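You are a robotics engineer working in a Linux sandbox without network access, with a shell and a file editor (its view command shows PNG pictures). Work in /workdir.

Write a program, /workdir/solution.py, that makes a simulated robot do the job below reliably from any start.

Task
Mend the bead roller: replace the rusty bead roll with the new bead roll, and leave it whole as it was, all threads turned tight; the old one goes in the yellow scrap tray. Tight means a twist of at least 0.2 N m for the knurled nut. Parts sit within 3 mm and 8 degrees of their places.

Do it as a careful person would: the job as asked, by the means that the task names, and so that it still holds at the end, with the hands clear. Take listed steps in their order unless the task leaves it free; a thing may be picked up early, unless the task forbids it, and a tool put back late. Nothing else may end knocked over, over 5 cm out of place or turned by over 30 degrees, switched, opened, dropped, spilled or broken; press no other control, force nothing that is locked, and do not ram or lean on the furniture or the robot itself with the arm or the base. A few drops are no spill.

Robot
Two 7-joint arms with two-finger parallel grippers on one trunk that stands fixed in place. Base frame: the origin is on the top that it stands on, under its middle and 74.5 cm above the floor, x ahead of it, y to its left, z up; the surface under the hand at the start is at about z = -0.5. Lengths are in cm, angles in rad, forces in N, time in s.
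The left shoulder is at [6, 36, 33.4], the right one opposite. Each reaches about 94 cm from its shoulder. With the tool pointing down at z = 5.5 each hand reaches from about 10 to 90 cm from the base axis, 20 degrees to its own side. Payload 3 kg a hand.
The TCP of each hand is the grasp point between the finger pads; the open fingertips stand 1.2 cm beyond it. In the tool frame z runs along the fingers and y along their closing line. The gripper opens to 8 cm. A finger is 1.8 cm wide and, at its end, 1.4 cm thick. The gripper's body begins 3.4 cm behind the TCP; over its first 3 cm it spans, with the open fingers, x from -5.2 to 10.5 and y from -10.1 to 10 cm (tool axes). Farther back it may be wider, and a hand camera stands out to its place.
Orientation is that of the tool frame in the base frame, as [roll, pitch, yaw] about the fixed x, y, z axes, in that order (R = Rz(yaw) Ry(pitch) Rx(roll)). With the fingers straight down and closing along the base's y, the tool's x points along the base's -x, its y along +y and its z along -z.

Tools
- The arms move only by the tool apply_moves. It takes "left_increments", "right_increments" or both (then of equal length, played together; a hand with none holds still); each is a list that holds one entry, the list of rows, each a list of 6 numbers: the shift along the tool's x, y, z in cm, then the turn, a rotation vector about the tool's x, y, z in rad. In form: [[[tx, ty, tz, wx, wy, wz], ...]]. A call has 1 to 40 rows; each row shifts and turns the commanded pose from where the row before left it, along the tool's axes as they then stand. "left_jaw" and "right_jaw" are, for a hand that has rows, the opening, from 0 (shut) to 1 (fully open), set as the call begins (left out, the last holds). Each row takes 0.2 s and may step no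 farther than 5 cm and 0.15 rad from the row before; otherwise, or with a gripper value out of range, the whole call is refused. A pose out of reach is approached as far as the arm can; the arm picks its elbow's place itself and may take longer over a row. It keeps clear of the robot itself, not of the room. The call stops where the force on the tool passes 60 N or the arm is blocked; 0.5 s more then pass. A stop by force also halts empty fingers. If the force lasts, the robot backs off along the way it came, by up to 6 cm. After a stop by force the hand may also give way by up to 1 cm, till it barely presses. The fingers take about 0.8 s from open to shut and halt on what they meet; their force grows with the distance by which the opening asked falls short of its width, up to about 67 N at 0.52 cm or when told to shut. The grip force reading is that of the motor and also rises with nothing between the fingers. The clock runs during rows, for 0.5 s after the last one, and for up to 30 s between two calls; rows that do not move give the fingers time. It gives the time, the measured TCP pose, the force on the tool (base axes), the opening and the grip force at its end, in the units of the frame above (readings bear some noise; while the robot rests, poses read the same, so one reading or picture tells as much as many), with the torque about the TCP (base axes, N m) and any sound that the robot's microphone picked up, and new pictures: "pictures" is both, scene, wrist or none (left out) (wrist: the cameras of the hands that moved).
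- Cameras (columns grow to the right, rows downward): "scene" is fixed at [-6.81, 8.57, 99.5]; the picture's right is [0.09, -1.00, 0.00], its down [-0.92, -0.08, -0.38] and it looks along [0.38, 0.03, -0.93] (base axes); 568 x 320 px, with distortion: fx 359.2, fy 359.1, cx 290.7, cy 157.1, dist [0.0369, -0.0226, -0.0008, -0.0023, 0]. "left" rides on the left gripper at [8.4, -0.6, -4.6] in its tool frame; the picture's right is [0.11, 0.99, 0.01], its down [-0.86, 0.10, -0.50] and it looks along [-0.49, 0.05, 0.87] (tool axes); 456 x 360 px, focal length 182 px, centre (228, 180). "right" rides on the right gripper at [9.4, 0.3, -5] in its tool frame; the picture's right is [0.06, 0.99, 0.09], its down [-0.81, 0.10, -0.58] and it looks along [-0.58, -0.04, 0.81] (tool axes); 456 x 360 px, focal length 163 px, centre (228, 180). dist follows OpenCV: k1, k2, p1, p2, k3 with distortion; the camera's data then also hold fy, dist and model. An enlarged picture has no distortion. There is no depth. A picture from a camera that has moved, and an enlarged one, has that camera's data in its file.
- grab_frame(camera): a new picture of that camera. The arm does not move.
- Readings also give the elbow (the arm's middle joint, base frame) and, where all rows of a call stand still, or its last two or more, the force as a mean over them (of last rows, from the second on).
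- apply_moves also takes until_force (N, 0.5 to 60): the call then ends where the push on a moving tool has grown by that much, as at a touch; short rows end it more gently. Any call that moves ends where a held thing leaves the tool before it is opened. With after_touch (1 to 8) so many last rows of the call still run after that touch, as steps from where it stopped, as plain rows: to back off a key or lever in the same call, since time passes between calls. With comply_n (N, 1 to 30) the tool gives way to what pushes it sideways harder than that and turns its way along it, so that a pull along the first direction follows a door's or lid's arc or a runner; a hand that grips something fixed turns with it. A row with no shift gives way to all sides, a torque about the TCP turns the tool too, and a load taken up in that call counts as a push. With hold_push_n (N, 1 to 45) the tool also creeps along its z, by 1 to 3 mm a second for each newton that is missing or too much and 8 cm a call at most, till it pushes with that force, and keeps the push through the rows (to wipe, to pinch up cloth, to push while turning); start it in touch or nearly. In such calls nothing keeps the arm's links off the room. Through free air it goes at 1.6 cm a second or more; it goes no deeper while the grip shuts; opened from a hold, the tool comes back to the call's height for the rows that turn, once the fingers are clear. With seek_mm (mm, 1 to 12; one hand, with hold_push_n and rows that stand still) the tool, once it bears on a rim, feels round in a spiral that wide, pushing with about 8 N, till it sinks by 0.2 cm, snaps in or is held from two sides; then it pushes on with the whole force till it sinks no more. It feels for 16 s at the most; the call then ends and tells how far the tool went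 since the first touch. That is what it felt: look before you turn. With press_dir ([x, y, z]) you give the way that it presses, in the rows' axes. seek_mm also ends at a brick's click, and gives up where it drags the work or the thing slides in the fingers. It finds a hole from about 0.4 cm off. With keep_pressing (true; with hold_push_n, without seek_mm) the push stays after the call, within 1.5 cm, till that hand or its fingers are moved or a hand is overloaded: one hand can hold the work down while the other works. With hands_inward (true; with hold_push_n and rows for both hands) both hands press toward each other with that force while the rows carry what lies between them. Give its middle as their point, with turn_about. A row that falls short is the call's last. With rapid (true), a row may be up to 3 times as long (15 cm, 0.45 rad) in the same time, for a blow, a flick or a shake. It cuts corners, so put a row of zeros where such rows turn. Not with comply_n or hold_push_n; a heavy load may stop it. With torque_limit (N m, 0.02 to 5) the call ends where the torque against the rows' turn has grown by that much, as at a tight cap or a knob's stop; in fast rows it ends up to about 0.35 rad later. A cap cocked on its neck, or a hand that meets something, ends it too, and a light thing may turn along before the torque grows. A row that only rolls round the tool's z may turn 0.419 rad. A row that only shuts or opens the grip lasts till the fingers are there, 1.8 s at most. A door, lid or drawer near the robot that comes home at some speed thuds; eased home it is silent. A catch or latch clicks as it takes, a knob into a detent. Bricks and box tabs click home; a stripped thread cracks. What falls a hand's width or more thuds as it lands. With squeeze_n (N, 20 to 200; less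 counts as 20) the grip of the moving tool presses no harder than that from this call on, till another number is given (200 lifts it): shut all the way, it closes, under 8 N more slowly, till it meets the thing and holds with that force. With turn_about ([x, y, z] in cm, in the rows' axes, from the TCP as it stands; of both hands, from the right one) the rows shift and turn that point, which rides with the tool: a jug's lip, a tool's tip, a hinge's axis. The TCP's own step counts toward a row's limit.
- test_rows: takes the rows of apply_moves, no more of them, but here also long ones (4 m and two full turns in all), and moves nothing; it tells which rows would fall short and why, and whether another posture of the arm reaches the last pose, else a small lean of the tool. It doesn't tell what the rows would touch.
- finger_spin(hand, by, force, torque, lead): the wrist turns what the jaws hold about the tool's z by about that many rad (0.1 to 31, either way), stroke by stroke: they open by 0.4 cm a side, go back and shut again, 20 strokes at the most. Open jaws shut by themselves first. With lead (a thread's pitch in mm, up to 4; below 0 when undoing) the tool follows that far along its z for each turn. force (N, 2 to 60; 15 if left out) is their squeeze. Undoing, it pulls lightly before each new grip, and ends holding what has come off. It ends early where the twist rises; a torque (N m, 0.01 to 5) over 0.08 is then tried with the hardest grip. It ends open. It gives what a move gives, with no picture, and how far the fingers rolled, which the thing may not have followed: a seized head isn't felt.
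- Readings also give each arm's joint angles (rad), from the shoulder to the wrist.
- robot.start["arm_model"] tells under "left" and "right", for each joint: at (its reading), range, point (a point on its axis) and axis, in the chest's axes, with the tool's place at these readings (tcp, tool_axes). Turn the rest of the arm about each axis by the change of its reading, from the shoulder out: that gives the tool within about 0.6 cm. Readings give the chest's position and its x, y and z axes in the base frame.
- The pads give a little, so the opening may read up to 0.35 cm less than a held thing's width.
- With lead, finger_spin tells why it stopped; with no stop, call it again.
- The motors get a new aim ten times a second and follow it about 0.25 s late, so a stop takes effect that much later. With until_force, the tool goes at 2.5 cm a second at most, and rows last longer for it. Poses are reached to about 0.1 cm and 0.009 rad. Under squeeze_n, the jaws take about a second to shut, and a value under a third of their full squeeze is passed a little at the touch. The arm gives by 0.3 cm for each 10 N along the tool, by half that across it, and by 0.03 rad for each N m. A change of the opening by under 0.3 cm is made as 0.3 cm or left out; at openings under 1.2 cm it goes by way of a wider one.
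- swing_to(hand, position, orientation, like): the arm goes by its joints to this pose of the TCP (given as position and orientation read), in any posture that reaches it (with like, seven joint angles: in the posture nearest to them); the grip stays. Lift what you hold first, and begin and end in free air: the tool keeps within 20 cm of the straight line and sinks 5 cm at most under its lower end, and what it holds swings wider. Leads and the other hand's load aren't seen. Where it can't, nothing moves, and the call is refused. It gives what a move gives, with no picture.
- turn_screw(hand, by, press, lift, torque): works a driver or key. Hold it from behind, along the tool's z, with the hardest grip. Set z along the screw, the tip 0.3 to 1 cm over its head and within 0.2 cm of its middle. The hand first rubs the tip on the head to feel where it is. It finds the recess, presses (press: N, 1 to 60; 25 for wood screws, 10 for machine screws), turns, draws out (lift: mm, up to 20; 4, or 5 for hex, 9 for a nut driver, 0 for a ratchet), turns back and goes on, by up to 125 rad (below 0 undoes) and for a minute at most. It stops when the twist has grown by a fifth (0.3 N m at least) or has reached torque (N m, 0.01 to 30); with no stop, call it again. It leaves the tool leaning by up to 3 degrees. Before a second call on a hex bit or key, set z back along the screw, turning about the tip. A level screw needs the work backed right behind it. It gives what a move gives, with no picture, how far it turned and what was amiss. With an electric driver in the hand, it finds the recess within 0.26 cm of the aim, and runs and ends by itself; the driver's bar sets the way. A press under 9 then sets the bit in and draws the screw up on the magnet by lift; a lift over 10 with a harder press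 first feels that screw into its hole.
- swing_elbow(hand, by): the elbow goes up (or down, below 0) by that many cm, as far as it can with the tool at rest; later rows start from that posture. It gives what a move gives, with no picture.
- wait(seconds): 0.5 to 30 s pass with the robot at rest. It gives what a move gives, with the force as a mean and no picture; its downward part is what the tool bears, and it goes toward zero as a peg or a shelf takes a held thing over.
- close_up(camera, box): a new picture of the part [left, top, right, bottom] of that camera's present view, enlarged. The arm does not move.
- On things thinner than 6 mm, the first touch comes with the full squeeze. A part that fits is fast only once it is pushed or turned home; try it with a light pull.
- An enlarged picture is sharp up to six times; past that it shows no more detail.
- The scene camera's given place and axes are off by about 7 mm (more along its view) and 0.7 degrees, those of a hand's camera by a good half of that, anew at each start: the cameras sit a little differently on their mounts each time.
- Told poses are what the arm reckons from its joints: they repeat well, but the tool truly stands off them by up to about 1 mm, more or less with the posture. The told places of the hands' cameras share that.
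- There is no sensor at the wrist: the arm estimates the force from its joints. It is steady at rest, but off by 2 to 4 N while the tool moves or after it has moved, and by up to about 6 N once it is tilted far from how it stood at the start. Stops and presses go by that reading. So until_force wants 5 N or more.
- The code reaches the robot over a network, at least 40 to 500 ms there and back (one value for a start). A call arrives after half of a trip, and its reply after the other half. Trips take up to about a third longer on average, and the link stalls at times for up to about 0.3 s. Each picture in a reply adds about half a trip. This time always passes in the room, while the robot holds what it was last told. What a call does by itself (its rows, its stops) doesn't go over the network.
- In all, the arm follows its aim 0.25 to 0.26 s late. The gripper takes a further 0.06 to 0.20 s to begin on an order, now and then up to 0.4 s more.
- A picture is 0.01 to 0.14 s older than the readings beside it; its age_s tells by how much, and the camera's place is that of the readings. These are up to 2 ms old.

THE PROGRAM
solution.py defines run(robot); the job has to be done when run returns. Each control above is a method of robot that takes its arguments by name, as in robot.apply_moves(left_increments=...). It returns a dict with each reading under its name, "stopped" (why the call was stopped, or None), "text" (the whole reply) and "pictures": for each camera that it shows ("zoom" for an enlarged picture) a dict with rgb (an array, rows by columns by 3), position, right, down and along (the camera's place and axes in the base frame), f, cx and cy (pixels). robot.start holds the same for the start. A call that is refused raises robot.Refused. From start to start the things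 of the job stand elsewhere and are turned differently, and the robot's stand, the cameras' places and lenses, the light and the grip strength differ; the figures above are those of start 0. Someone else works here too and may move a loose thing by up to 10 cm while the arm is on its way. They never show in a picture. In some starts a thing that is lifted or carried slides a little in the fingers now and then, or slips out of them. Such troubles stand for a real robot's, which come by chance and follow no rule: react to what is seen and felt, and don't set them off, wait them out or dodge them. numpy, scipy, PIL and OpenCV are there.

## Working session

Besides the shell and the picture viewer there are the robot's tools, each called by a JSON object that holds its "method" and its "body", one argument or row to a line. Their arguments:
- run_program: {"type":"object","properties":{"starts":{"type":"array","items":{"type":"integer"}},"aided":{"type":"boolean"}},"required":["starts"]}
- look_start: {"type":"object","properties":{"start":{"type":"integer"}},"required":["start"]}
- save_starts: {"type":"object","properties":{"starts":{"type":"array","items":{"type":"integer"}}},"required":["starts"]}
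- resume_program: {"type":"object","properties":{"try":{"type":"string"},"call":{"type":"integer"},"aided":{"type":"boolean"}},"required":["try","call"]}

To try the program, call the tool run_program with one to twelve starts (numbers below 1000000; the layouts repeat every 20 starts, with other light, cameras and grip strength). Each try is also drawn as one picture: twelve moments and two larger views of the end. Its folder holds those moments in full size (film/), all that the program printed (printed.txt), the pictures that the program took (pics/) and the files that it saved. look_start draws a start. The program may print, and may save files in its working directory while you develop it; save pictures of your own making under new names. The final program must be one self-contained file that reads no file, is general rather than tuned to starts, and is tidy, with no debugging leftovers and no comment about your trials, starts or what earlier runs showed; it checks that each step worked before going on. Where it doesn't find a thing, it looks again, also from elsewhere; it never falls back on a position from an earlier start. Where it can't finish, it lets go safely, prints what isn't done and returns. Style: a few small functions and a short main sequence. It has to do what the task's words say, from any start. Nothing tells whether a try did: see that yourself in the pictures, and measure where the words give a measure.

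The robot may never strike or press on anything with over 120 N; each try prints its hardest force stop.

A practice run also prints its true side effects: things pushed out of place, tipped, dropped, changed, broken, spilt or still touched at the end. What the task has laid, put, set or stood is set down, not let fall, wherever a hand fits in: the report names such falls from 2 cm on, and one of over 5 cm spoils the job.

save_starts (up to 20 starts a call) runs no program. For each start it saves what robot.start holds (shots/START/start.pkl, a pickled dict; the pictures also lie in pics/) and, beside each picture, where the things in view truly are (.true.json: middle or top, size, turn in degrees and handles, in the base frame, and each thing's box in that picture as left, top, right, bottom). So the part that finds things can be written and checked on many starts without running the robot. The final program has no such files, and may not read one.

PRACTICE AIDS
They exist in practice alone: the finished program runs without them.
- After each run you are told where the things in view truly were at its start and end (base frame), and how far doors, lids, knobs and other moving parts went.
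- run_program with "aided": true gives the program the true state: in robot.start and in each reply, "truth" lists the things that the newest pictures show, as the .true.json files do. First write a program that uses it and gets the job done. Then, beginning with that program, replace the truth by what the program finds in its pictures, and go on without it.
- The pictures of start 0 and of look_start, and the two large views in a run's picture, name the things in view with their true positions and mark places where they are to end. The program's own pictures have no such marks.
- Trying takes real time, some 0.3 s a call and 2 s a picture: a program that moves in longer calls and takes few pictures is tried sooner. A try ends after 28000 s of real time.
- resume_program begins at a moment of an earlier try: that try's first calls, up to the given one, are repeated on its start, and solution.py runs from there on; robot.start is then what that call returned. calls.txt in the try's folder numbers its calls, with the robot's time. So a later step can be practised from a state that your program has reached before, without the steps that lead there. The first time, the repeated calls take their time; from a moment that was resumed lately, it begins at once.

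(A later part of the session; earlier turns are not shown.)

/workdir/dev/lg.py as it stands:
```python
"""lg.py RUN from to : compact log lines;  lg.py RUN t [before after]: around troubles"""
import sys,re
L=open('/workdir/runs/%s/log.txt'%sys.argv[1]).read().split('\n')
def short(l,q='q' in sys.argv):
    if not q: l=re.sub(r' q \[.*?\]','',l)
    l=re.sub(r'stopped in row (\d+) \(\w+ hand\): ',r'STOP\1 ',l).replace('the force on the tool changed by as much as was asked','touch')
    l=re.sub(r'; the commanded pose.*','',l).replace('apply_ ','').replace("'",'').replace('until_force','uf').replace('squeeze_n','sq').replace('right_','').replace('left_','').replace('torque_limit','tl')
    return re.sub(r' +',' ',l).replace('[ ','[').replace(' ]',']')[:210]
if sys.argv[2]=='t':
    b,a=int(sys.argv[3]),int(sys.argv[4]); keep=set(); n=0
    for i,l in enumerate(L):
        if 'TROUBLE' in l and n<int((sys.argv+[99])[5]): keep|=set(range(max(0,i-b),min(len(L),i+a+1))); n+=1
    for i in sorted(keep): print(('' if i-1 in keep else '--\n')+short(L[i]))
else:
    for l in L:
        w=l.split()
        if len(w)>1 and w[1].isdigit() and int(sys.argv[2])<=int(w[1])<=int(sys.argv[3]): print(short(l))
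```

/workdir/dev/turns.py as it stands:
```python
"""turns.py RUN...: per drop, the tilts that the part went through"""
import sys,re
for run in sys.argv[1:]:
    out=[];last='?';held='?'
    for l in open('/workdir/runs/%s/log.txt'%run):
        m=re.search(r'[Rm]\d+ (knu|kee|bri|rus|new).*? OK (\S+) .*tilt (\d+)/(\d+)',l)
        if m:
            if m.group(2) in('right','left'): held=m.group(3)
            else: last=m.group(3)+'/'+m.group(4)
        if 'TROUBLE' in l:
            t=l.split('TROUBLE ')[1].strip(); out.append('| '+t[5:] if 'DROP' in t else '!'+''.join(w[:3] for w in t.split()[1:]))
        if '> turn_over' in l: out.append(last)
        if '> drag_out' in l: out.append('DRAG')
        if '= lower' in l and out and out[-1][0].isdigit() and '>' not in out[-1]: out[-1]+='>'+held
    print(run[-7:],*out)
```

{"method": "run_program", "body": {
  "starts": [72,73,74,75,76,77,78,79,80,81,82,83],
  "aided": true
}}

```text
start 72: the program ran to its end; ended at 2009 s after 977 calls; force stops 0; side effects: br nut0 was dropped, not set down; picture: runs/036_start72/film.png
truly, at the start (base frame, cm): bead roller frame middle [35.7, -2.0, 5.1], turned -86.0 degrees; new bead roll middle [35.4, 38.4, 2.8], turned -59.0 degrees; bridge bar middle [35.7, -2.0, 9.1], turned -86.0 degrees; bearing keeper middle [35.4, 2.6, 7.6], turned -86.0 degrees; bearing keeper middle [36.0, -6.6, 7.6], turned -86.0 degrees; knurled nut middle [35.2, 5.4, 10.1], turned -86.0 degrees; knurled nut middle [36.2, -9.4, 10.3], turned -56.0 degrees; rusty bead roll middle [35.7, -2.0, 5.8], turned -86.0 degrees; yellow scrap tray top [33.2, -23.9, 0.4], turned -84.0 degrees; bead roller leaflet middle [61.6, -0.9, 13.2], turned -94.0 degrees; scrap tray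 middle [33.2, -23.9, 1.5], turned -84.0 degrees
truly, at the end (base frame, cm): bead roller frame middle [35.7, -2.0, 5.1], turned -86.0 degrees; new bead roll middle [5.9, 2.8, 1.6], turned -79.0 degrees; bridge bar middle [59.8, -41.9, 0.3], turned -133.0 degrees; bearing keeper middle [42.3, 21.8, 1.1], turned -104.0 degrees; bearing keeper middle [48.1, -41.7, 1.1], turned -15.0 degrees; knurled nut middle [36.2, 17.3, 0.6], turned 103.0 degrees; knurled nut middle [39.0, -45.0, 0.6], turned 165.0 degrees; rusty bead roll middle [32.0, -24.4, 2.1], turned -73.0 degrees; yellow scrap tray top [33.2, -23.9, 0.4], turned -84.0 degrees; scrap tray middle [33.2, -23.9, 1.5], turned -84.0 degrees; orange t-shirt middle [28.0, 75.8, 4.1], its own corners (two of the hem, then the upper outer ends) [[17.1, 76.1, 0.7], [29.8, 76.9, 0.1], [18.1, 65.7, 1.0], [20.5, 82.8, 0.1]], the middle of its top edge [39.8, 73.4, 0.5], 13% lying open; roll rest middle [37.2, 37.5, 1.6], turned -95.0 degrees; shop rag middle [62.7, 83.5, 17.0], its own corners [[58.0, 90.3, 16.2], [65.0, 91.1, 16.3], [74.8, 81.7, 18.8], [58.2, 71.6, 16.4]], 53% lying open
  File "solution.py", line 1653, in find
    if 'nowhere' in str(t): raise RuntimeError(str(t))
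                            ^^^^^^^^^^^^^^^^^^^^^^^^^^
RuntimeError: the new roll is nowhere to be seen

clock 2009 calls 977 pics 505 real 2958 cpu 584

start 73: the program ran to its end; ended at 1303 s after 512 calls; force stops 0; side effects: br block1 was dropped, not set down; picture: runs/036_start73/film.png
truly, at the start (base frame, cm): bead roller frame middle [34.1, 8.2, 4.5], turned -111.0 degrees; new bead roll middle [36.6, 43.3, 2.1], turned 34.0 degrees; bridge bar middle [34.1, 8.2, 8.6], turned -111.0 degrees; bearing keeper middle [35.8, 12.7, 7.0], turned -111.0 degrees; bearing keeper middle [32.5, 3.7, 7.0], turned -111.0 degrees; knurled nut middle [36.8, 15.3, 9.8], turned 151.0 degrees; knurled nut middle [31.5, 1.1, 9.7], turned -117.0 degrees; rusty bead roll middle [34.1, 8.2, 5.2], turned -111.0 degrees; yellow scrap tray top [32.2, -17.9, -0.4], turned -115.0 degrees; bead roller leaflet middle [58.4, 20.9, 12.5], turned -92.0 degrees; roll rest middle [37.6, 43.3, 0.9], turned -94.0 degrees; scrap tray middle [32.2, -17.9, 0.6], turned -115.0 degrees
truly, at the end (base frame, cm): bead roller frame middle [33.3, 8.5, 4.5], turned -105.0 degrees; new bead roll middle [33.3, 8.5, 5.2], turned -105.0 degrees; bridge bar middle [54.0, -24.0, -0.4], turned -152.0 degrees; bearing keeper middle [30.8, 11.3, 1.5], turned -155.0 degrees; bearing keeper middle [42.4, -4.6, 0.4], turned -122.0 degrees; knurled nut middle [33.1, 27.1, -0.1], turned 57.0 degrees; knurled nut middle [17.9, 8.9, -0.1], turned 86.0 degrees; rusty bead roll middle [32.9, -18.0, 1.3], turned -106.0 degrees; yellow scrap tray top [32.2, -17.9, -0.4], turned -115.0 degrees; roll rest middle [37.6, 43.3, 0.9], turned -94.0 degrees; orange t-shirt middle [23.3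, 84.6, 3.3], its own corners (two of the hem, then the upper outer ends) [[12.3, 84.8, 0.0], [25.0, 85.7, -0.7], [13.4, 74.4, 0.3], [15.7, 91.5, -0.7]], the middle of its top edge [35.1, 82.3, -0.3], 13% lying open
Trying again: no hand can get at the keeper.
Trying again: no hand can get at the keeper.
Trying again: no hand can get at the keeper.
Trying again: no hand can get at the keeper.
Trying again: no hand can get at the keeper.
Trying again: no hand can get at the keeper.
Giving up: no hand can get at the keeper. Not done: fit (keeper), fit (keeper), fit (bridge bar), screw on (knurled nut), screw on (knurled nut), put back (bridge bar).
clock 1303 calls 512 pics 240 real 2643 cpu 732

start 74: the program ran to its end; ended at 1732 s after 778 calls; force stops 1, the hardest at 60 N; side effects: br scrap was pushed out of place; br worn was dropped, not set down; br nut0 was dropped, not set down; picture: runs/036_start74/film.png
truly, at the start (base frame, cm): bead roller frame middle [28.2, 11.6, 5.3], turned -105.0 degrees; new bead roll middle [27.6, 40.8, 2.9], turned -38.0 degrees; bridge bar middle [28.2, 11.6, 9.6], turned -105.0 degrees; bearing keeper middle [29.5, 16.3, 7.9], turned -105.0 degrees; bearing keeper middle [26.9, 6.9, 7.9], turned -105.0 degrees; knurled nut middle [30.2, 19.2, 10.8], turned -60.0 degrees; knurled nut middle [26.1, 4.1, 10.6], turned -105.0 degrees; rusty bead roll middle [28.2, 11.6, 6.1], turned -105.0 degrees; yellow scrap tray top [35.9, -14.0, 0.3], turned -54.0 degrees; bead roller leaflet middle [56.5, 14.6, 13.2], turned -90.0 degrees; roll rest middle [26.3, 42.8, 1.7], turned -92.0 degrees
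truly, at the end (base frame, cm): bead roller frame middle [28.0, 11.6, 5.3], turned -104.0 degrees; new bead roll middle [27.6, 40.8, 2.9], turned -38.0 degrees; bridge bar middle [57.1, -33.1, 0.3], turned -165.0 degrees; bearing keeper middle [39.1, 50.5, 1.1], turned -60.0 degrees; knurled nut middle [36.2, 27.1, 0.6], turned 116.0 degrees; knurled nut middle [18.0, -3.0, 0.6], turned -22.0 degrees; rusty bead roll middle [27.1, -16.1, 2.1], turned -63.0 degrees; yellow scrap tray top [22.4, -15.9, 0.3], turned -53.0 degrees; roll rest middle [26.3, 42.8, 1.7], turned -92.0 degrees; shop rag middle [49.7, 88.3, 17.0], its own corners [[44.3, 94.6, 16.2], [51.2, 96.2, 16.2], [61.9, 87.8, 18.8], [46.5, 76.0, 16.4]], 53% lying open
Trying again: the scrap tray was not where it had been.
Trying again: the scrap tray was not where it had been.
Trying again: the hand met something on its way to the rusty roll.
Trying again: the scrap tray was not where it had been.
Trying again: the hand met something on its way to the rusty roll.
Trying again: the hand met something on its way to the rusty roll.
Giving up: the scrap tray was not where it had been. Not done: scrap (rusty roll), fit (new roll), fit (keeper), fit (keeper), fit (bridge bar), screw on (knurled nut), screw on (knurled nut), put back (bridge bar).
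clock 1732 calls 778 pics 343 real 2525 cpu 429

start 75: the program ran to its end; ended at 1931 s after 877 calls; force stops 0; side effects: br roll on the floor; br nut0 was dropped, not set down; picture: runs/036_start75/film.png
truly, at the start (base frame, cm): bead roller frame middle [38.8, 10.3, 4.9], turned -108.0 degrees; new bead roll middle [31.8, 37.9, 2.4], turned 140.0 degrees; bridge bar middle [38.8, 10.3, 9.2], turned -108.0 degrees; bearing keeper middle [40.3, 15.1, 7.5], turned -108.0 degrees; bearing keeper middle [37.3, 5.6, 7.5], turned -108.0 degrees; knurled nut middle [41.2, 17.9, 10.4], turned -74.0 degrees; knurled nut middle [36.4, 2.7, 10.3], turned -108.0 degrees; rusty bead roll middle [38.8, 10.3, 5.7], turned -108.0 degrees; yellow scrap tray top [36.8, -21.9, -0.2], turned -122.0 degrees; bead roller leaflet middle [59.7, 2.8, 12.6], turned -90.0 degrees; scrap tray middle [36.8, -21.9, 0.9], turned -122.0 degrees; roll rest middle [33.2, 37.1, 1.2], turned -90.0 degrees
truly, at the end (base frame, cm): bead roller frame middle [38.8, 10.3, 4.9], turned -107.0 degrees; bridge bar middle [54.1, 45.0, -0.2], turned -46.0 degrees; bearing keeper middle [45.2, 38.3, 0.6], turned -75.0 degrees; knurled nut middle [21.1, 10.3, 0.1], turned -93.0 degrees; knurled nut middle [39.7, -7.4, 0.1], turned -130.0 degrees; rusty bead roll middle [37.0, -21.3, 1.6], turned -136.0 degrees; yellow scrap tray top [36.8, -21.9, -0.2], turned -122.0 degrees; scrap tray middle [36.8, -21.9, 0.9], turned -122.0 degrees; shop rag middle [53.6, 84.4, 16.4], its own corners [[48.2, 90.7, 15.6], [55.2, 92.2, 15.7], [65.8, 83.7, 18.2], [50.2, 72.1, 15.8]], 53% lying open; orange t-shirt middle [19.8, 73.4, 3.5], its own corners (two of the hem, then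 the upper outer ends) [[8.9, 72.8, 0.1], [21.5, 74.8, -0.5], [10.8, 62.5, 0.5], [11.6, 79.8, -0.5]], the middle of its top edge [31.8, 72.2, -0.1], 13% lying open; roll rest middle [32.9, 34.0, 1.2], turned -100.0 degrees
Trying again: the keeper was not where it had been.
Trying again: the keeper slipped out of the fingers.
  File "solution.py", line 1653, in find
    if 'nowhere' in str(t): raise RuntimeError(str(t))
                            ^^^^^^^^^^^^^^^^^^^^^^^^^^
RuntimeError: the new roll is nowhere to be seen

clock 1930 calls 877 pics 449 real 2884 cpu 607

start 76: the program ran to its end; ended at 3042 s after 1136 calls; force stops 2, the hardest at 83 N; side effects: br block1 was dropped, not set down; br bridge was dropped, not set down; picture: runs/036_start76/film.png
truly, at the start (base frame, cm): bead roller frame middle [21.6, 15.5, 4.5], turned -5.0 degrees; new bead roll middle [25.3, 33.3, 2.1], turned -179.0 degrees; bridge bar middle [21.6, 15.5, 8.6], turned -5.0 degrees; bearing keeper middle [16.8, 15.8, 7.0], turned -5.0 degrees; bearing keeper middle [26.3, 15.1, 7.0], turned -5.0 degrees; knurled nut middle [14.0, 16.1, 9.9], turned 72.0 degrees; knurled nut middle [29.1, 14.8, 9.8], turned -145.0 degrees; rusty bead roll middle [21.6, 15.5, 5.2], turned -5.0 degrees; bead roller leaflet middle [50.7, 3.1, 12.5], turned -98.0 degrees; shop rag middle [54.8, 85.1, 16.3], its own corners [[50.4, 92.1, 15.5], [57.4, 92.6, 15.6], [66.9, 82.8, 18.1], [49.8, 73.4, 15.7]], 53% lying open; roll rest middle [26.1, 35.3, 1.0], turned -90.0 degrees
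truly, at the end (base frame, cm): bead roller frame middle [24.6, 11.7, 4.5], turned -5.0 degrees; new bead roll middle [24.6, 11.7, 5.2], turned -5.0 degrees; bridge bar middle [18.7, -3.3, -0.4], turned 15.0 degrees; bearing keeper middle [19.9, 12.1, 7.0], turned 174.0 degrees; bearing keeper middle [41.1, -3.8, 0.6], turned -44.0 degrees; knurled nut middle [37.2, 49.3, -0.1], turned -109.0 degrees; knurled nut middle [35.5, 53.6, -0.1], turned 39.0 degrees; rusty bead roll middle [22.8, -15.2, 1.4], turned 12.0 degrees; yellow scrap tray top [23.1, -18.5, -0.4], turned -83.0 degrees; roll rest middle [26.1, 35.3, 1.0], turned -90.0 degrees; bead roller leaflet middle [52.8, 4.7, 12.5], turned -93.0 degrees; orange t-shirt middle [19.9, 78.8, 3.4], its own corners (two of the hem, then the upper outer ends) [[9.0, 79.6, 0.0], [21.7, 79.9, -0.6], [9.5, 69.1, 0.3], [12.6, 86.1, -0.6]], the middle of its top edge [31.6, 75.9, -0.2], 13% lying open
Trying again: the keeper cannot be set down there.
Trying again: the hand met something on its way to the rusty roll.
Trying again: the hand met something on its way to the rusty roll.
Trying again: the hand met something on its way to the rusty roll.
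Trying again: the hand met something on its way to the rusty roll.
Trying again: the hand met something on its way to the rusty roll.
^
  File "solution.py", line 1653, in find
    if 'nowhere' in str(t): raise RuntimeError(str(t))
                            ^^^^^^^^^^^^^^^^^^^^^^^^^^
RuntimeError: the keeper is nowhere to be seen

clock 3041 calls 1136 pics 556 real 4097 cpu 995

start 77: the program ran to its end; ended at 791 s after 411 calls; force stops 0; side effects: br scrap was pushed out of place; picture: runs/036_start77/film.png
truly, at the start (base frame, cm): bead roller frame middle [25.1, 5.2, 5.0], turned -163.0 degrees; new bead roll middle [34.2, 34.6, 2.6], turned 22.0 degrees; bridge bar middle [25.1, 5.2, 9.1], turned -163.0 degrees; bearing keeper middle [29.7, 6.6, 7.5], turned -163.0 degrees; bearing keeper middle [20.6, 3.8, 7.5], turned -163.0 degrees; knurled nut middle [32.5, 7.5, 10.2], turned -163.0 degrees; knurled nut middle [17.8, 2.9, 10.2], turned -163.0 degrees; rusty bead roll middle [25.1, 5.2, 5.7], turned -163.0 degrees; yellow scrap tray top [31.5, -15.1, 0.1], turned -90.0 degrees; bead roller leaflet middle [55.6, 21.2, 12.9], turned -79.0 degrees; scrap tray middle [31.5, -15.1, 1.2], turned -90.0 degrees
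truly, at the end (base frame, cm): bead roller frame middle [30.6, 0.5, 5.0], turned -102.0 degrees; new bead roll middle [34.2, 34.6, 2.6], turned 22.0 degrees; bridge bar middle [42.9, -15.2, 2.4], turned -125.0 degrees; bearing keeper middle [31.7, 5.2, 7.5], turned -102.0 degrees; bearing keeper middle [29.6, -4.1, 7.5], turned -102.0 degrees; knurled nut middle [30.0, 21.0, 0.3], turned -83.0 degrees; knurled nut middle [50.9, -17.8, 0.3], turned -92.0 degrees; rusty bead roll middle [30.6, 0.5, 5.7], turned -102.0 degrees; yellow scrap tray top [37.4, -18.7, 0.1], turned -112.0 degrees; roll rest middle [33.3, 36.5, 1.4], turned -51.0 degrees; shop rag middle [49.4, 90.3, 16.7], its own corners [[44.0, 96.5, 15.9], [50.9, 98.1, 16.0], [61.7, 89.8, 18.5], [46.2, 77.9, 16.1]], 53% lying open; orange t-shirt middle [15.8, 78.8, 3.8], its own corners (two of the hem, then the upper outer ends) [[4.9, 77.9, 0.4], [17.4, 80.1, -0.2], [7.0, 67.7, 0.7], [7.5, 85.0, -0.2]], the middle of its top edge [27.8, 77.7, 0.2], 13% lying open
Trying again: the bead roller was not where it had been.
Trying again: the bead roller was not where it had been.
Trying again: the hand met something on its way to the bridge bar.
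Trying again: the hand met something on its way to the bridge bar.
Trying again: the hand met something on its way to the bridge bar.
Trying again: the hand met something on its way to the bridge bar.
Trying again: the hand met something on its way to the bridge bar.
Trying again: the hand met something on its way to the bridge bar.
Giving up: the hand met something on its way to the bridge bar. Not done: lay aside (bridge bar), lay aside (keeper), lay aside (keeper), scrap (rusty roll), fit (new roll), fit (keeper), fit (keeper), fit (bridge bar), screw on (knurled nut), screw on (knurled nut), put back (bridge bar).
clock 791 calls 411 pics 169 real 1076 cpu 118

start 78: the program ran to its end; ended at 951 s after 441 calls; force stops 0; side effects: br roll was dropped, not set down; picture: runs/036_start78/film.png
truly, at the start (base frame, cm): bead roller frame middle [25.8, 10.5, 5.0], turned -144.0 degrees; new bead roll middle [33.8, 38.3, 2.9], turned 97.0 degrees; bridge bar middle [25.8, 10.5, 9.0], turned -144.0 degrees; bearing keeper middle [29.6, 13.3, 7.5], turned -144.0 degrees; bearing keeper middle [21.9, 7.7, 7.5], turned -144.0 degrees; knurled nut middle [31.9, 15.0, 10.2], turned 149.0 degrees; knurled nut middle [19.6, 6.0, 10.1], turned -144.0 degrees; rusty bead roll middle [25.8, 10.5, 5.7], turned -144.0 degrees; yellow scrap tray top [36.2, -11.2, 0.1], turned -130.0 degrees; bead roller leaflet middle [60.8, 15.6, 13.0], turned -91.0 degrees; scrap tray middle [36.2, -11.2, 1.2], turned -130.0 degrees; roll rest middle [33.9, 38.3, 1.4], turned -83.0 degrees
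truly, at the end (base frame, cm): bead roller frame middle [25.5, 10.7, 5.0], turned -145.0 degrees; new bead roll middle [52.7, 55.1, 1.5], turned 165.0 degrees; bridge bar middle [39.4, -14.4, 0.5], turned -131.0 degrees; bearing keeper middle [38.5, 6.5, 0.9], turned -164.0 degrees; bearing keeper middle [27.0, -2.9, 0.9], turned -120.0 degrees; knurled nut middle [39.0, 23.9, 0.4], turned 178.0 degrees; knurled nut middle [18.0, -6.0, 0.4], turned -10.0 degrees; rusty bead roll middle [36.2, -12.0, 1.9], turned -119.0 degrees; yellow scrap tray top [36.4, -11.3, 0.1], turned -131.0 degrees; roll rest middle [44.8, 40.6, 1.4], turned -21.0 degrees; orange t-shirt middle [26.2, 81.9, 3.8], its own corners (two of the hem, then the upper outer ends) [[15.2, 82.1, 0.5], [27.9, 83.0, -0.2], [16.3, 71.7, 0.8], [18.6, 88.8, -0.2]], the middle of its top edge [38.0, 79.5, 0.2], 13% lying open
Giving up: row 1 steps farther than a row can; nothing moved. Not done: fit (new roll), fit (keeper), fit (keeper), fit (bridge bar), screw on (knurled nut), screw on (knurled nut), put back (bridge bar).
clock 951 calls 440 pics 180 real 1470 cpu 197

start 79: the program ran to its end; ended at 879 s after 308 calls; force stops 0; side effects: br nut0 was dropped, not set down; picture: runs/036_start79/film.png
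truly, at the start (base frame, cm): bead roller frame middle [31.6, 9.5, 5.3], turned -169.0 degrees; new bead roll middle [35.8, 41.5, 2.9], turned 27.0 degrees; bridge bar middle [31.6, 9.5, 9.5], turned -169.0 degrees; bearing keeper middle [36.4, 10.5, 7.9], turned -169.0 degrees; bearing keeper middle [26.8, 8.6, 7.9], turned -169.0 degrees; knurled nut middle [39.2, 11.0, 10.7], turned -13.0 degrees; knurled nut middle [24.0, 8.0, 10.8], turned -113.0 degrees; rusty bead roll middle [31.6, 9.5, 6.1], turned -169.0 degrees; yellow scrap tray top [38.2, -21.6, 0.3], turned -114.0 degrees; bead roller leaflet middle [59.8, 8.2, 13.2], turned -90.0 degrees; roll rest middle [33.9, 42.1, 1.7], turned -108.0 degrees; scrap tray middle [38.2, -21.6, 1.4], turned -114.0 degrees
truly, at the end (base frame, cm): bead roller frame middle [31.7, 9.8, 5.3], turned -169.0 degrees; new bead roll middle [35.8, 41.5, 2.9], turned 27.0 degrees; bridge bar middle [52.2, -28.8, 0.3], turned 142.0 degrees; bearing keeper middle [33.8, 0.4, 1.1], turned -157.0 degrees; bearing keeper middle [26.9, 8.8, 7.9], turned -169.0 degrees; knurled nut middle [35.1, 20.9, 0.6], turned -177.0 degrees; knurled nut middle [29.9, -6.1, 0.6], turned -137.0 degrees; rusty bead roll middle [31.7, 9.8, 6.0], turned -169.0 degrees; yellow scrap tray top [38.2, -21.6, 0.3], turned -114.0 degrees; roll rest middle [33.9, 42.1, 1.7], turned -108.0 degrees
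Trying again: the keeper slipped out of the fingers.
Trying again: the keeper cannot be set down there.
Trying again: the right arm has not got all the way.
Trying again: the right arm has not got all the way.
Trying again: the right arm has not got all the way.
Trying again: the right arm has not got all the way.
Giving up: the keeper cannot be set down there. Not done: lay aside (keeper), lay aside (keeper), scrap (rusty roll), fit (new roll), fit (keeper), fit (keeper), fit (bridge bar), screw on (knurled nut), screw on (knurled nut), put back (bridge bar).
Trying again: the right arm has not got all the way.
Trying again: the right arm has not got all the way.
Trying again: the right arm has not got all the way.
Trying again: the right arm has not got all the way.
Trying again: the right arm has not got all the way.
Trying again: the keeper slipped out of the fingers.
clock 878 calls 308 pics 112 real 1415 cpu 205

start 80: the program ran to its end; ended at 1470 s after 732 calls; force stops 0; side effects: br worn was dropped, not set down; br nut0 was dropped, not set down; picture: runs/036_start80/film.png
truly, at the start (base frame, cm): bead roller frame middle [28.7, 10.1, 5.0], turned -125.0 degrees; new bead roll middle [27.6, 41.6, 2.5], turned 37.0 degrees; bridge bar middle [28.7, 10.1, 9.2], turned -125.0 degrees; knurled nut middle [33.3, 16.6, 10.4], turned -103.0 degrees; knurled nut middle [24.2, 3.6, 10.4], turned -163.0 degrees; rusty bead roll middle [28.7, 10.1, 5.7], turned -125.0 degrees; yellow scrap tray top [23.7, -13.0, -0.1], turned -87.0 degrees; bead roller leaflet middle [52.5, 5.4, 12.8], turned -91.0 degrees; roll rest middle [26.8, 41.9, 1.3], turned -88.0 degrees
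truly, at the end (base frame, cm): bead roller frame middle [28.6, 10.0, 5.0], turned -125.0 degrees; new bead roll middle [27.6, 41.6, 2.5], turned 37.0 degrees; bridge bar middle [45.1, -35.1, -0.1], turned 90.0 degrees; bearing keeper middle [39.0, -27.1, 0.7], turned 180.0 degrees; bearing keeper middle [54.1, -36.6, 0.7], turned 90.0 degrees; knurled nut middle [32.8, 25.2, 0.2], turned 80.0 degrees; knurled nut middle [38.9, 38.7, 0.2], turned -137.0 degrees; rusty bead roll middle [41.4, -8.4, 1.4], turned -119.0 degrees; yellow scrap tray top [23.7, -13.1, -0.1], turned -87.0 degrees; shop rag middle [56.1, 88.4, 16.6], its own corners [[51.5, 95.3, 15.8], [58.6, 96.0, 15.8], [68.1, 86.2, 18.4], [51.3, 76.6, 16.0]], 53% lying open; roll rest middle [26.8, 41.9, 1.3], turned -88.0 degrees
File "solution.py", line 1653, in find
    if 'nowhere' in str(t): raise RuntimeError(str(t))
                            ^^^^^^^^^^^^^^^^^^^^^^^^^^
RuntimeError: the rusty roll is nowhere to be seen

clock 1470 calls 732 pics 378 real 2074 cpu 288

start 81: the program ran to its end; ended at 1670 s after 607 calls; force stops 0; side effects: br nut0 was dropped, not set down; picture: runs/036_start81/film.png
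truly, at the start (base frame, cm): bead roller frame middle [22.5, 11.0, 5.3], turned -125.0 degrees; new bead roll middle [32.1, 36.6, 2.8], turned 157.0 degrees; bridge bar middle [22.5, 11.0, 9.6], turned -125.0 degrees; knurled nut middle [27.1, 17.6, 10.9], turned -169.0 degrees; knurled nut middle [18.0, 4.4, 10.9], turned -111.0 degrees; yellow scrap tray top [22.3, -15.7, 0.2], turned -111.0 degrees; bead roller leaflet middle [51.7, 9.4, 13.1], turned -92.0 degrees; roll rest middle [32.9, 38.7, 1.6], turned -96.0 degrees
truly, at the end (base frame, cm): bead roller frame middle [22.4, 10.9, 5.3], turned -124.0 degrees; new bead roll middle [32.1, 36.6, 2.8], turned 157.0 degrees; bridge bar middle [42.6, -30.3, 0.2], turned 177.0 degrees; bearing keeper middle [25.2, 15.0, 8.0], turned -124.0 degrees; bearing keeper middle [21.9, -15.8, 1.3], turned -123.0 degrees; knurled nut middle [33.1, 24.1, 0.5], turned -134.0 degrees; knurled nut middle [30.0, 0.0, 0.5], turned 52.0 degrees; rusty bead roll middle [22.4, 10.9, 6.1], turned -124.0 degrees; yellow scrap tray top [22.8, -15.6, 0.2], turned -112.0 degrees; roll rest middle [32.9, 38.7, 1.6], turned -96.0 degrees; bead roller leaflet middle [51.7, 9.4, 13.1], turned -92.0 degrees; orange t-shirt middle [19.2, 82.1, 3.9], its own corners (two of the hem, then the upper outer ends) [[8.3, 82.6, 0.6], [21.0, 83.2, -0.1], [9.2, 72.1, 0.9], [11.8, 89.2, -0.1]], the middle of its top edge [31.0, 79.6, 0.3], 13% lying open
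Trying again: the bridge bar slipped out of the fingers.
Trying again: the keeper slipped out of the fingers.
^
  File "solution.py", line 1653, in find
    if 'nowhere' in str(t): raise RuntimeError(str(t))
                            ^^^^^^^^^^^^^^^^^^^^^^^^^^
RuntimeError: the keeper is nowhere to be seen

clock 1669 calls 607 pics 321 real 2895 cpu 734

start 82: the program ran to its end; ended at 1164 s after 583 calls; force stops 0; side effects: br scrap was pushed out of place; br scrap hangs over the edge; br block1 was dropped, not set down; picture: runs/036_start82/film.png
truly, at the start (base frame, cm): bead roller frame middle [21.3, 1.1, 5.2], turned -82.0 degrees; new bead roll middle [23.5, 33.4, 2.8], turned -167.0 degrees; bridge bar middle [21.3, 1.1, 9.3], turned -82.0 degrees; knurled nut middle [20.2, 8.6, 10.5], turned 79.0 degrees; knurled nut middle [22.4, -6.5, 10.4], turned 39.0 degrees; rusty bead roll middle [21.3, 1.1, 6.0], turned -82.0 degrees; yellow scrap tray top [28.1, -27.1, 0.3], turned -112.0 degrees; bead roller leaflet middle [51.5, 12.4, 13.2], turned -85.0 degrees; scrap tray middle [28.1, -27.1, 1.4], turned -112.0 degrees
truly, at the end (base frame, cm): bead roller frame middle [21.4, 1.0, 5.2], turned -81.0 degrees; new bead roll middle [23.5, 33.4, 2.8], turned -167.0 degrees; bridge bar middle [54.0, -39.0, 0.3], turned -150.0 degrees; bearing keeper middle [38.9, -45.1, 1.1], turned 165.0 degrees; bearing keeper middle [27.6, 13.5, 1.1], turned -77.0 degrees; knurled nut middle [45.3, -35.2, 0.6], turned 53.0 degrees; knurled nut middle [45.0, -21.0, 0.6], turned 37.0 degrees; rusty bead roll middle [57.5, -24.6, 2.2], turned -143.0 degrees; yellow scrap tray top [61.7, -26.8, 0.7], turned -157.0 degrees; shop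 rag middle [42.6, 83.1, 17.0], its own corners [[37.1, 89.2, 16.2], [43.9, 90.9, 16.3], [54.8, 82.7, 18.8], [39.5, 70.7, 16.4]], 53% lying open; roll rest middle [22.7, 34.3, 1.7], turned -81.0 degrees; orange t-shirt middle [9.1, 71.2, 4.1], its own corners (two of the hem, then the upper outer ends) [[-1.8, 70.3, 0.7], [10.7, 72.6, 0.1], [0.4, 60.1, 1.0], [0.8, 77.3, 0.1]], the middle of its top edge [21.1, 70.3, 0.5], 13% lying open
Trying again: the knurled nut slipped out of the fingers.
Trying again: the hand met something on its way to the rusty roll.
Trying again: the hand met something on its way to the rusty roll.
Trying again: the hand met something on its way to the rusty roll.
Trying again: the hand met something on its way to the rusty roll.
Trying again: the hand met something on its way to the rusty roll.
Trying again: the hand met something on its way to the rusty roll.
Giving up: the hand met something on its way to the rusty roll. Not done: scrap (rusty roll), fit (new roll), fit (keeper), fit (keeper), fit (bridge bar), screw on (knurled nut), screw on (knurled nut), put back (bridge bar).
clock 1164 calls 583 pics 256 real 1758 cpu 266

start 83: the program ran to its end; ended at 1510 s after 925 calls; force stops 0; side effects: br nut0 was dropped, not set down; picture: runs/036_start83/film.png
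truly, at the start (base frame, cm): bead roller frame middle [28.9, 21.4, 4.7], turned -115.0 degrees; new bead roll middle [28.5, 47.1, 2.2], turned 152.0 degrees; bridge bar middle [28.9, 21.4, 8.9], turned -115.0 degrees; bearing keeper middle [30.9, 25.8, 7.3], turned -115.0 degrees; bearing keeper middle [26.8, 16.9, 7.3], turned -115.0 degrees; knurled nut middle [32.2, 28.5, 10.0], turned -115.0 degrees; knurled nut middle [25.6, 14.3, 10.0], turned -115.0 degrees; rusty bead roll middle [28.9, 21.4, 5.4], turned -115.0 degrees; yellow scrap tray top [33.1, -11.4, -0.3], turned -88.0 degrees; bead roller leaflet middle [56.7, 19.9, 12.5], turned -92.0 degrees; roll rest middle [27.7, 45.9, 1.0], turned -93.0 degrees; scrap tray middle [33.1, -11.4, 0.8], turned -88.0 degrees
truly, at the end (base frame, cm): bead roller frame middle [28.7, 21.4, 4.7], turned -115.0 degrees; new bead roll middle [28.5, 47.1, 2.2], turned 152.0 degrees; bridge bar middle [54.1, -27.0, -0.3], turned -165.0 degrees; bearing keeper middle [30.8, 25.8, 7.3], turned -115.0 degrees; bearing keeper middle [26.7, 16.9, 7.3], turned -115.0 degrees; knurled nut middle [36.0, 5.9, 0.0], turned -12.0 degrees; knurled nut middle [18.1, 6.1, 0.0], turned -28.0 degrees; rusty bead roll middle [28.7, 21.4, 5.4], turned -115.0 degrees; yellow scrap tray top [33.1, -11.4, -0.3], turned -88.0 degrees; roll rest middle [27.7, 45.9, 1.0], turned -93.0 degrees; shop rag middle [54.2, 92.0, 16.3], its own corners [[49.1, 98.5, 15.5], [56.1, 99.7, 15.6], [66.4, 90.8, 18.1], [50.3, 79.8, 15.7]], 53% lying open; orange t-shirt middle [20.0, 82.4, 3.4], its own corners (two of the hem, then the upper outer ends) [[9.0, 82.2, 0.0], [21.7, 83.7, -0.6], [10.5, 71.9, 0.3], [12.1, 89.1, -0.6]], the middle of its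 top edge [31.9, 80.7, -0.2], 13% lying open
Trying again: the bridge bar does not stay upright.
Trying again: the bridge bar does not stay upright.
Trying again: the bridge bar does not stay upright.
Trying again: the bridge bar does not stay upright.
Trying again: the bridge bar does not stay upright.
Trying again: the bridge bar does not stay upright.
Giving up: the bridge bar does not stay upright. Not done: lay aside (bridge bar), lay aside (keeper), lay aside (keeper), scrap (rusty roll), fit (new roll), fit (keeper), fit (keeper), fit (bridge bar), screw on (knurled nut), screw on (knurled nut), put back (bridge bar).
clock 1510 calls 925 pics 288 real 1812 cpu 119
```

```bash
cd /workdir
python3 dev/turns.py $(ls runs | grep 036_) | sed 's/!hanmetsomonitswaytothe[a-z]*/!met/g; s/!rigarmhasnotgotalltheway/!way/g; s/!hancangetatthe[a-z]*/!nohand/g; s/wasnotwheithadbee/-moved/g' | cut -c1-330; echo; echo ==78; python3 dev/lg.py 036_start78 436 440 | cut -c1-200; echo ==79;  python3 dev/lg.py 036_start79 t 3 0 99 q| grep -v "m[0-9][0-9][0-9] " | grep -A14 -B3 -m1 "cannot be set"
```

```text
start72 | knu | knu 180/179>102 90/90>18 | bri | kee 90/90>61 90/90>26 | kee 90/89>54 90/53>39 90/90>26 30/25>1 | rus | new !newrolisnowtobesee
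start73 | knu | knu | bri | kee 0/1>0 | kee | rus | new | kee 180/180 DRAG !nohand 180/180 DRAG !nohand 180/180 DRAG !nohand 180/180 DRAG !nohand 180/180 DRAG !nohand 180/180 DRAG !nohand 180/179 DRAG !nohand
start74 | knu | knu | bri 0/2>0 0/2>1 0/2>1 | kee 90/91>69 90/90>39 90/90>17 | kee | rus 130/6 DRAG !scrtra-moved 124/4 DRAG !scrtra-moved 124/4 DRAG 124/4 !met 124/6 DRAG !scrtra-moved 124/6 DRAG 124/4 DRAG !met 124/4 DRAG 124/4 !met 124/4 DRAG !scrtra-moved
start75 | knu | knu | bri 175/5>174 | kee 0/0 !kee-moved | kee 22/22 !keeslioutofthefin 90/90>90 90/90>47 90/90>16 | rus | new !newrolisnowtobesee
start76 | knu 0/179>101 90/90>25 | knu 180/179>101 90/90>22 | bri 0/1 DRAG | kee | kee 30/30>3 0/3>1 !keecanbesetdowthe 30/31>2 | rus !met !met !met !met !met 20/5>14 | new | kee 90/90 DRAG 180/180>104 90/90>16 | kee !keeisnowtobesee
start77 | knu 0/179>101 90/90>19 | knu !bearol-moved !bearol-moved | bri 12/13 !met 12/13 !met 12/13 !met 12/13 !met 12/13 !met 12/13 !met 12/12 !met
start78 | knu 0/1>0 | knu | bri | kee 0/1>1 30/30>2 | kee | rus | new 94/4 | new
start79 | knu | knu 0/1>2 | bri | kee 0/180 !keeslioutofthefin 0/179>100 !keecanbesetdowthe !way !way !way !way !keecanbesetdowthe !way !way !way !way !way !keeslioutofthefin
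start80 | knu 180/178>109 | knu | bri | kee 90/90>70 90/91>16 | kee 0/2>0 | rus !rusrolisnowtobesee
start81 | knu | knu !bribarslioutofthefin !keeslioutofthefin | kee !keeisnowtobesee
start82 | knu 180/179>100 90/90 !knunutslioutofthefin 180/180>100 90/90>20 | knu | bri | kee 0/179>101 90/90>18 0/18>21 | kee | rus 91/4>21 !met !met !met !met !met !met !met
start83 | knu | knu | bri 13/12>9 0/8>1 0/8>1 0/7>0 0/8>0 0/7>1 0/7>1 0/7>1 0/7>0 0/7>1 0/7>0 0/7>0 0/6>1 0/6>0 0/6>0 0/6>0 0/6>0 0/6>0 0/6>0 0/6>1 0/6>0 0/6>0 0/6>0 0/5>0 0/5>0 0/5>0 0/5>1 0/5>1 0/5>1 0/5>0 0/5>0 0/5>1 0/5>0 0/5>1 0/5>0 0/5>0 0/5>1 0/5>1 0/5>0 0/5>0 0/5>0 0/4>1 0/5>0 0/5>0 0/5>1 0/4>0 0/4>1 0/4>0 0/4>1 0/4>0 0/

==78
 941.9 436 m117 new roll OK left sc [0.31 1.] d [-0.35 0.05 0.51] [0.001, -0.092, -0.006] ERR [0.16 0.03 0.96] yaw -0 tilt 98/3 0.1s
 941.9 436 m118 new roll OK left sc [0.72 1.] d [-1.06 -0.04 1.16] [0.0, -0.24, 0.009] ERR [0.17 -0.06 0.] yaw 0 tilt 98/11 0.1s
 941.9 436 m119 new roll OK left sc [0.33 1.] d [-0.06 0.06 0.25] [0.001, -0.029, -0.008] ERR [0.16 0.03 0.98] yaw -0 tilt 98/3 0.0s
 941.9 436 m120 new roll OK left sc [0.39 1.] d [-0.11 0.03 0.16] [0.001, -0.028, -0.004] ERR [-0.02 0.06 0.73] yaw 0 tilt 98/3 0.1s
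 941.9 436 m121 new roll NO left sc [0.19 1.] d [0. 0. 0.] [0.0, -0.0, 0.0] ERR [0.25 -0.06 1.94] yaw 0 tilt 98/7 0.0s
 941.9 436 m122 new roll NO left sc [0.29 1.] d [0. 0. 0.] [0.0, -0.0, 0.0] ERR [-0.03 0.02 1.66] yaw 0 tilt 98/7 0.0s
 941.9 436 m123 new roll OK left sc [0.53 1.] d [-0.41 -0.02 0.31] [0.0, -0.086, 0.005] ERR [0.41 -0.11 0.28] yaw 0 tilt 98/11 0.0s
 941.9 436 m124 new roll OK left sc [0.74 1.] d [-0.45 -0.04 0.28] [-0.0, -0.085, 0.006] ERR [0.17 -0.05 -0.01] yaw 0 tilt 98/11 0.0s
 941.9 436 m125 new roll NO left sc [0.18 0.6] d [0. 0. 0.] [-0.0, -0.0, 0.0] ERR [0.27 -0.08 2.36] yaw 0 tilt 98/11 0.1s
 941.9 436 m126 new roll NO left sc [0.22 0.75] d [0. 0. 0.] [-0.0, -0.0, 0.0] ERR [-0. 0. 2.08] yaw 0 tilt 98/11 0.0s
 941.9 436 m127 new roll OK left sc [0.72 1.] d [0.05 -0.04 0.33] [-0.0, -0.009, 0.005] ERR [0.21 -0.07 0.08] yaw 0 tilt 98/12 0.0s
 941.9 436 m128 new roll OK left sc [0.76 1.] d [0.04 -0.04 0.] [-0.001, -0.012, 0.005] ERR [0.16 -0.05 0.02] yaw 0 tilt 98/12 0.0s
 944.0 437 . l 2 {uf: 9} [53.23 49.41 6.17] F [-0.5 1. -5.9] Mz 0.14 w 1.08 STOP1 the arm was blocked
 944.0 437 > lower left
 944.0 437 !! REFUSED apply_moves row 1 steps farther than a row can; nothing moved
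 944.0 437 > withdraw
 944.0 437 > put_on_mat left
 947.0 438 . l 8 [56.79 54.75 9.72] F [-2.2 0. -5.2] Mz -0.05 w 1.08 
 948.3 439 . l 1 {jaw: 0.48} [59.24 52.49 7.97] F [-1.4 0.2 1.] Mz 0.01 w 3.79 
 948.3 439 !! TROUBLE DROP new
 948.3 439 > withdraw
 950.8 440 . l 9 [37.85 56.08 35.01] F [-0.5 0.3 -0.4] Mz -0.07 w 3.79 
==79
 639.0 264 > lower right
 640.0 265 . r 1 {uf: 6} [29.09 -11.16 3.88] F [-2.3 4.1 -4.4] Mz -0.07 w 1.07 q [1.01 0.57 0.25 2.44 -1.12 1.4 -0.08] 
 640.0 265 = lower 2.274
 640.0 265 !! TROUBLE the keeper cannot be set down there
--
 660.9 267 . r 6 {uf: 9} [38.87 -6.92 12.6] F [-2.6 3.9 -3.8] Mz -0.09 w 1.07 q [0.9 0.47 0.2 2.19 -0.98 1.53 -0.35] 
 662.9 268 . r 6 [38.86 -7.03 33.98] F [-1.6 3.8 -2.6] Mz -0.08 w 1.07 q [0.88 0.03 0.25 2.2 -0.91 1.76 -0.71] 
 664.2 269 . swing_ r 0 [38.83 -7. 33.95] F [-2.4 3.9 -3.4] Mz -0.02 w 1.07 q [0.88 0.04 0.25 2.2 -0.91 1.76 -0.71] 
 664.2 269 !! TROUBLE the right arm has not got all the way
--
 683.0 271 . r 6 {uf: 9} [38.86 -7.02 12.13] F [-0.2 3.1 -2.3] Mz -0.14 w 1.07 q [0.87 0.47 0.23 2.21 -0.99 1.51 -0.32] 
 685.0 272 . r 6 [38.85 -7.08 34.13] F [-3. 3.9 -3.3] Mz -0.09 w 1.07 q [0.85 0.01 0.28 2.21 -0.9 1.73 -0.7] 
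 686.4 273 . swing_ r 0 [38.86 -7.1 34.05] F [-2.4 3.8 -2.6] Mz -0.11 w 1.07 q [0.85 0.02 0.28 2.21 -0.91 1.73 -0.7] 
 686.4 273 !! TROUBLE the right arm has not got all the way
--
 705.2 275 . r 6 {uf: 9} [39.04 -6.82 11.98] F [-0.6 3.7 -2.8] Mz -0.22 w 1.07 q [0.82 0.54 0.23 2.07 -0.82 1.6 -0.28] 
 707.2 276 . r 6 [39.14 -6.92 34.09] F [-0.3 2.7 -1.8] Mz -0.27 w 1.07 q [0.81 0.13 0.28 2.04 -0.77 1.89 -0.59] 
 708.8 277 . swing_ r 0 [39.16 -6.89 33.99] F [-1. 2.9 -1.3] Mz -0.12 w 1.07 q [1.12 0.13 -0.05 2.04 -0.75 1.86 -0.61] 
```

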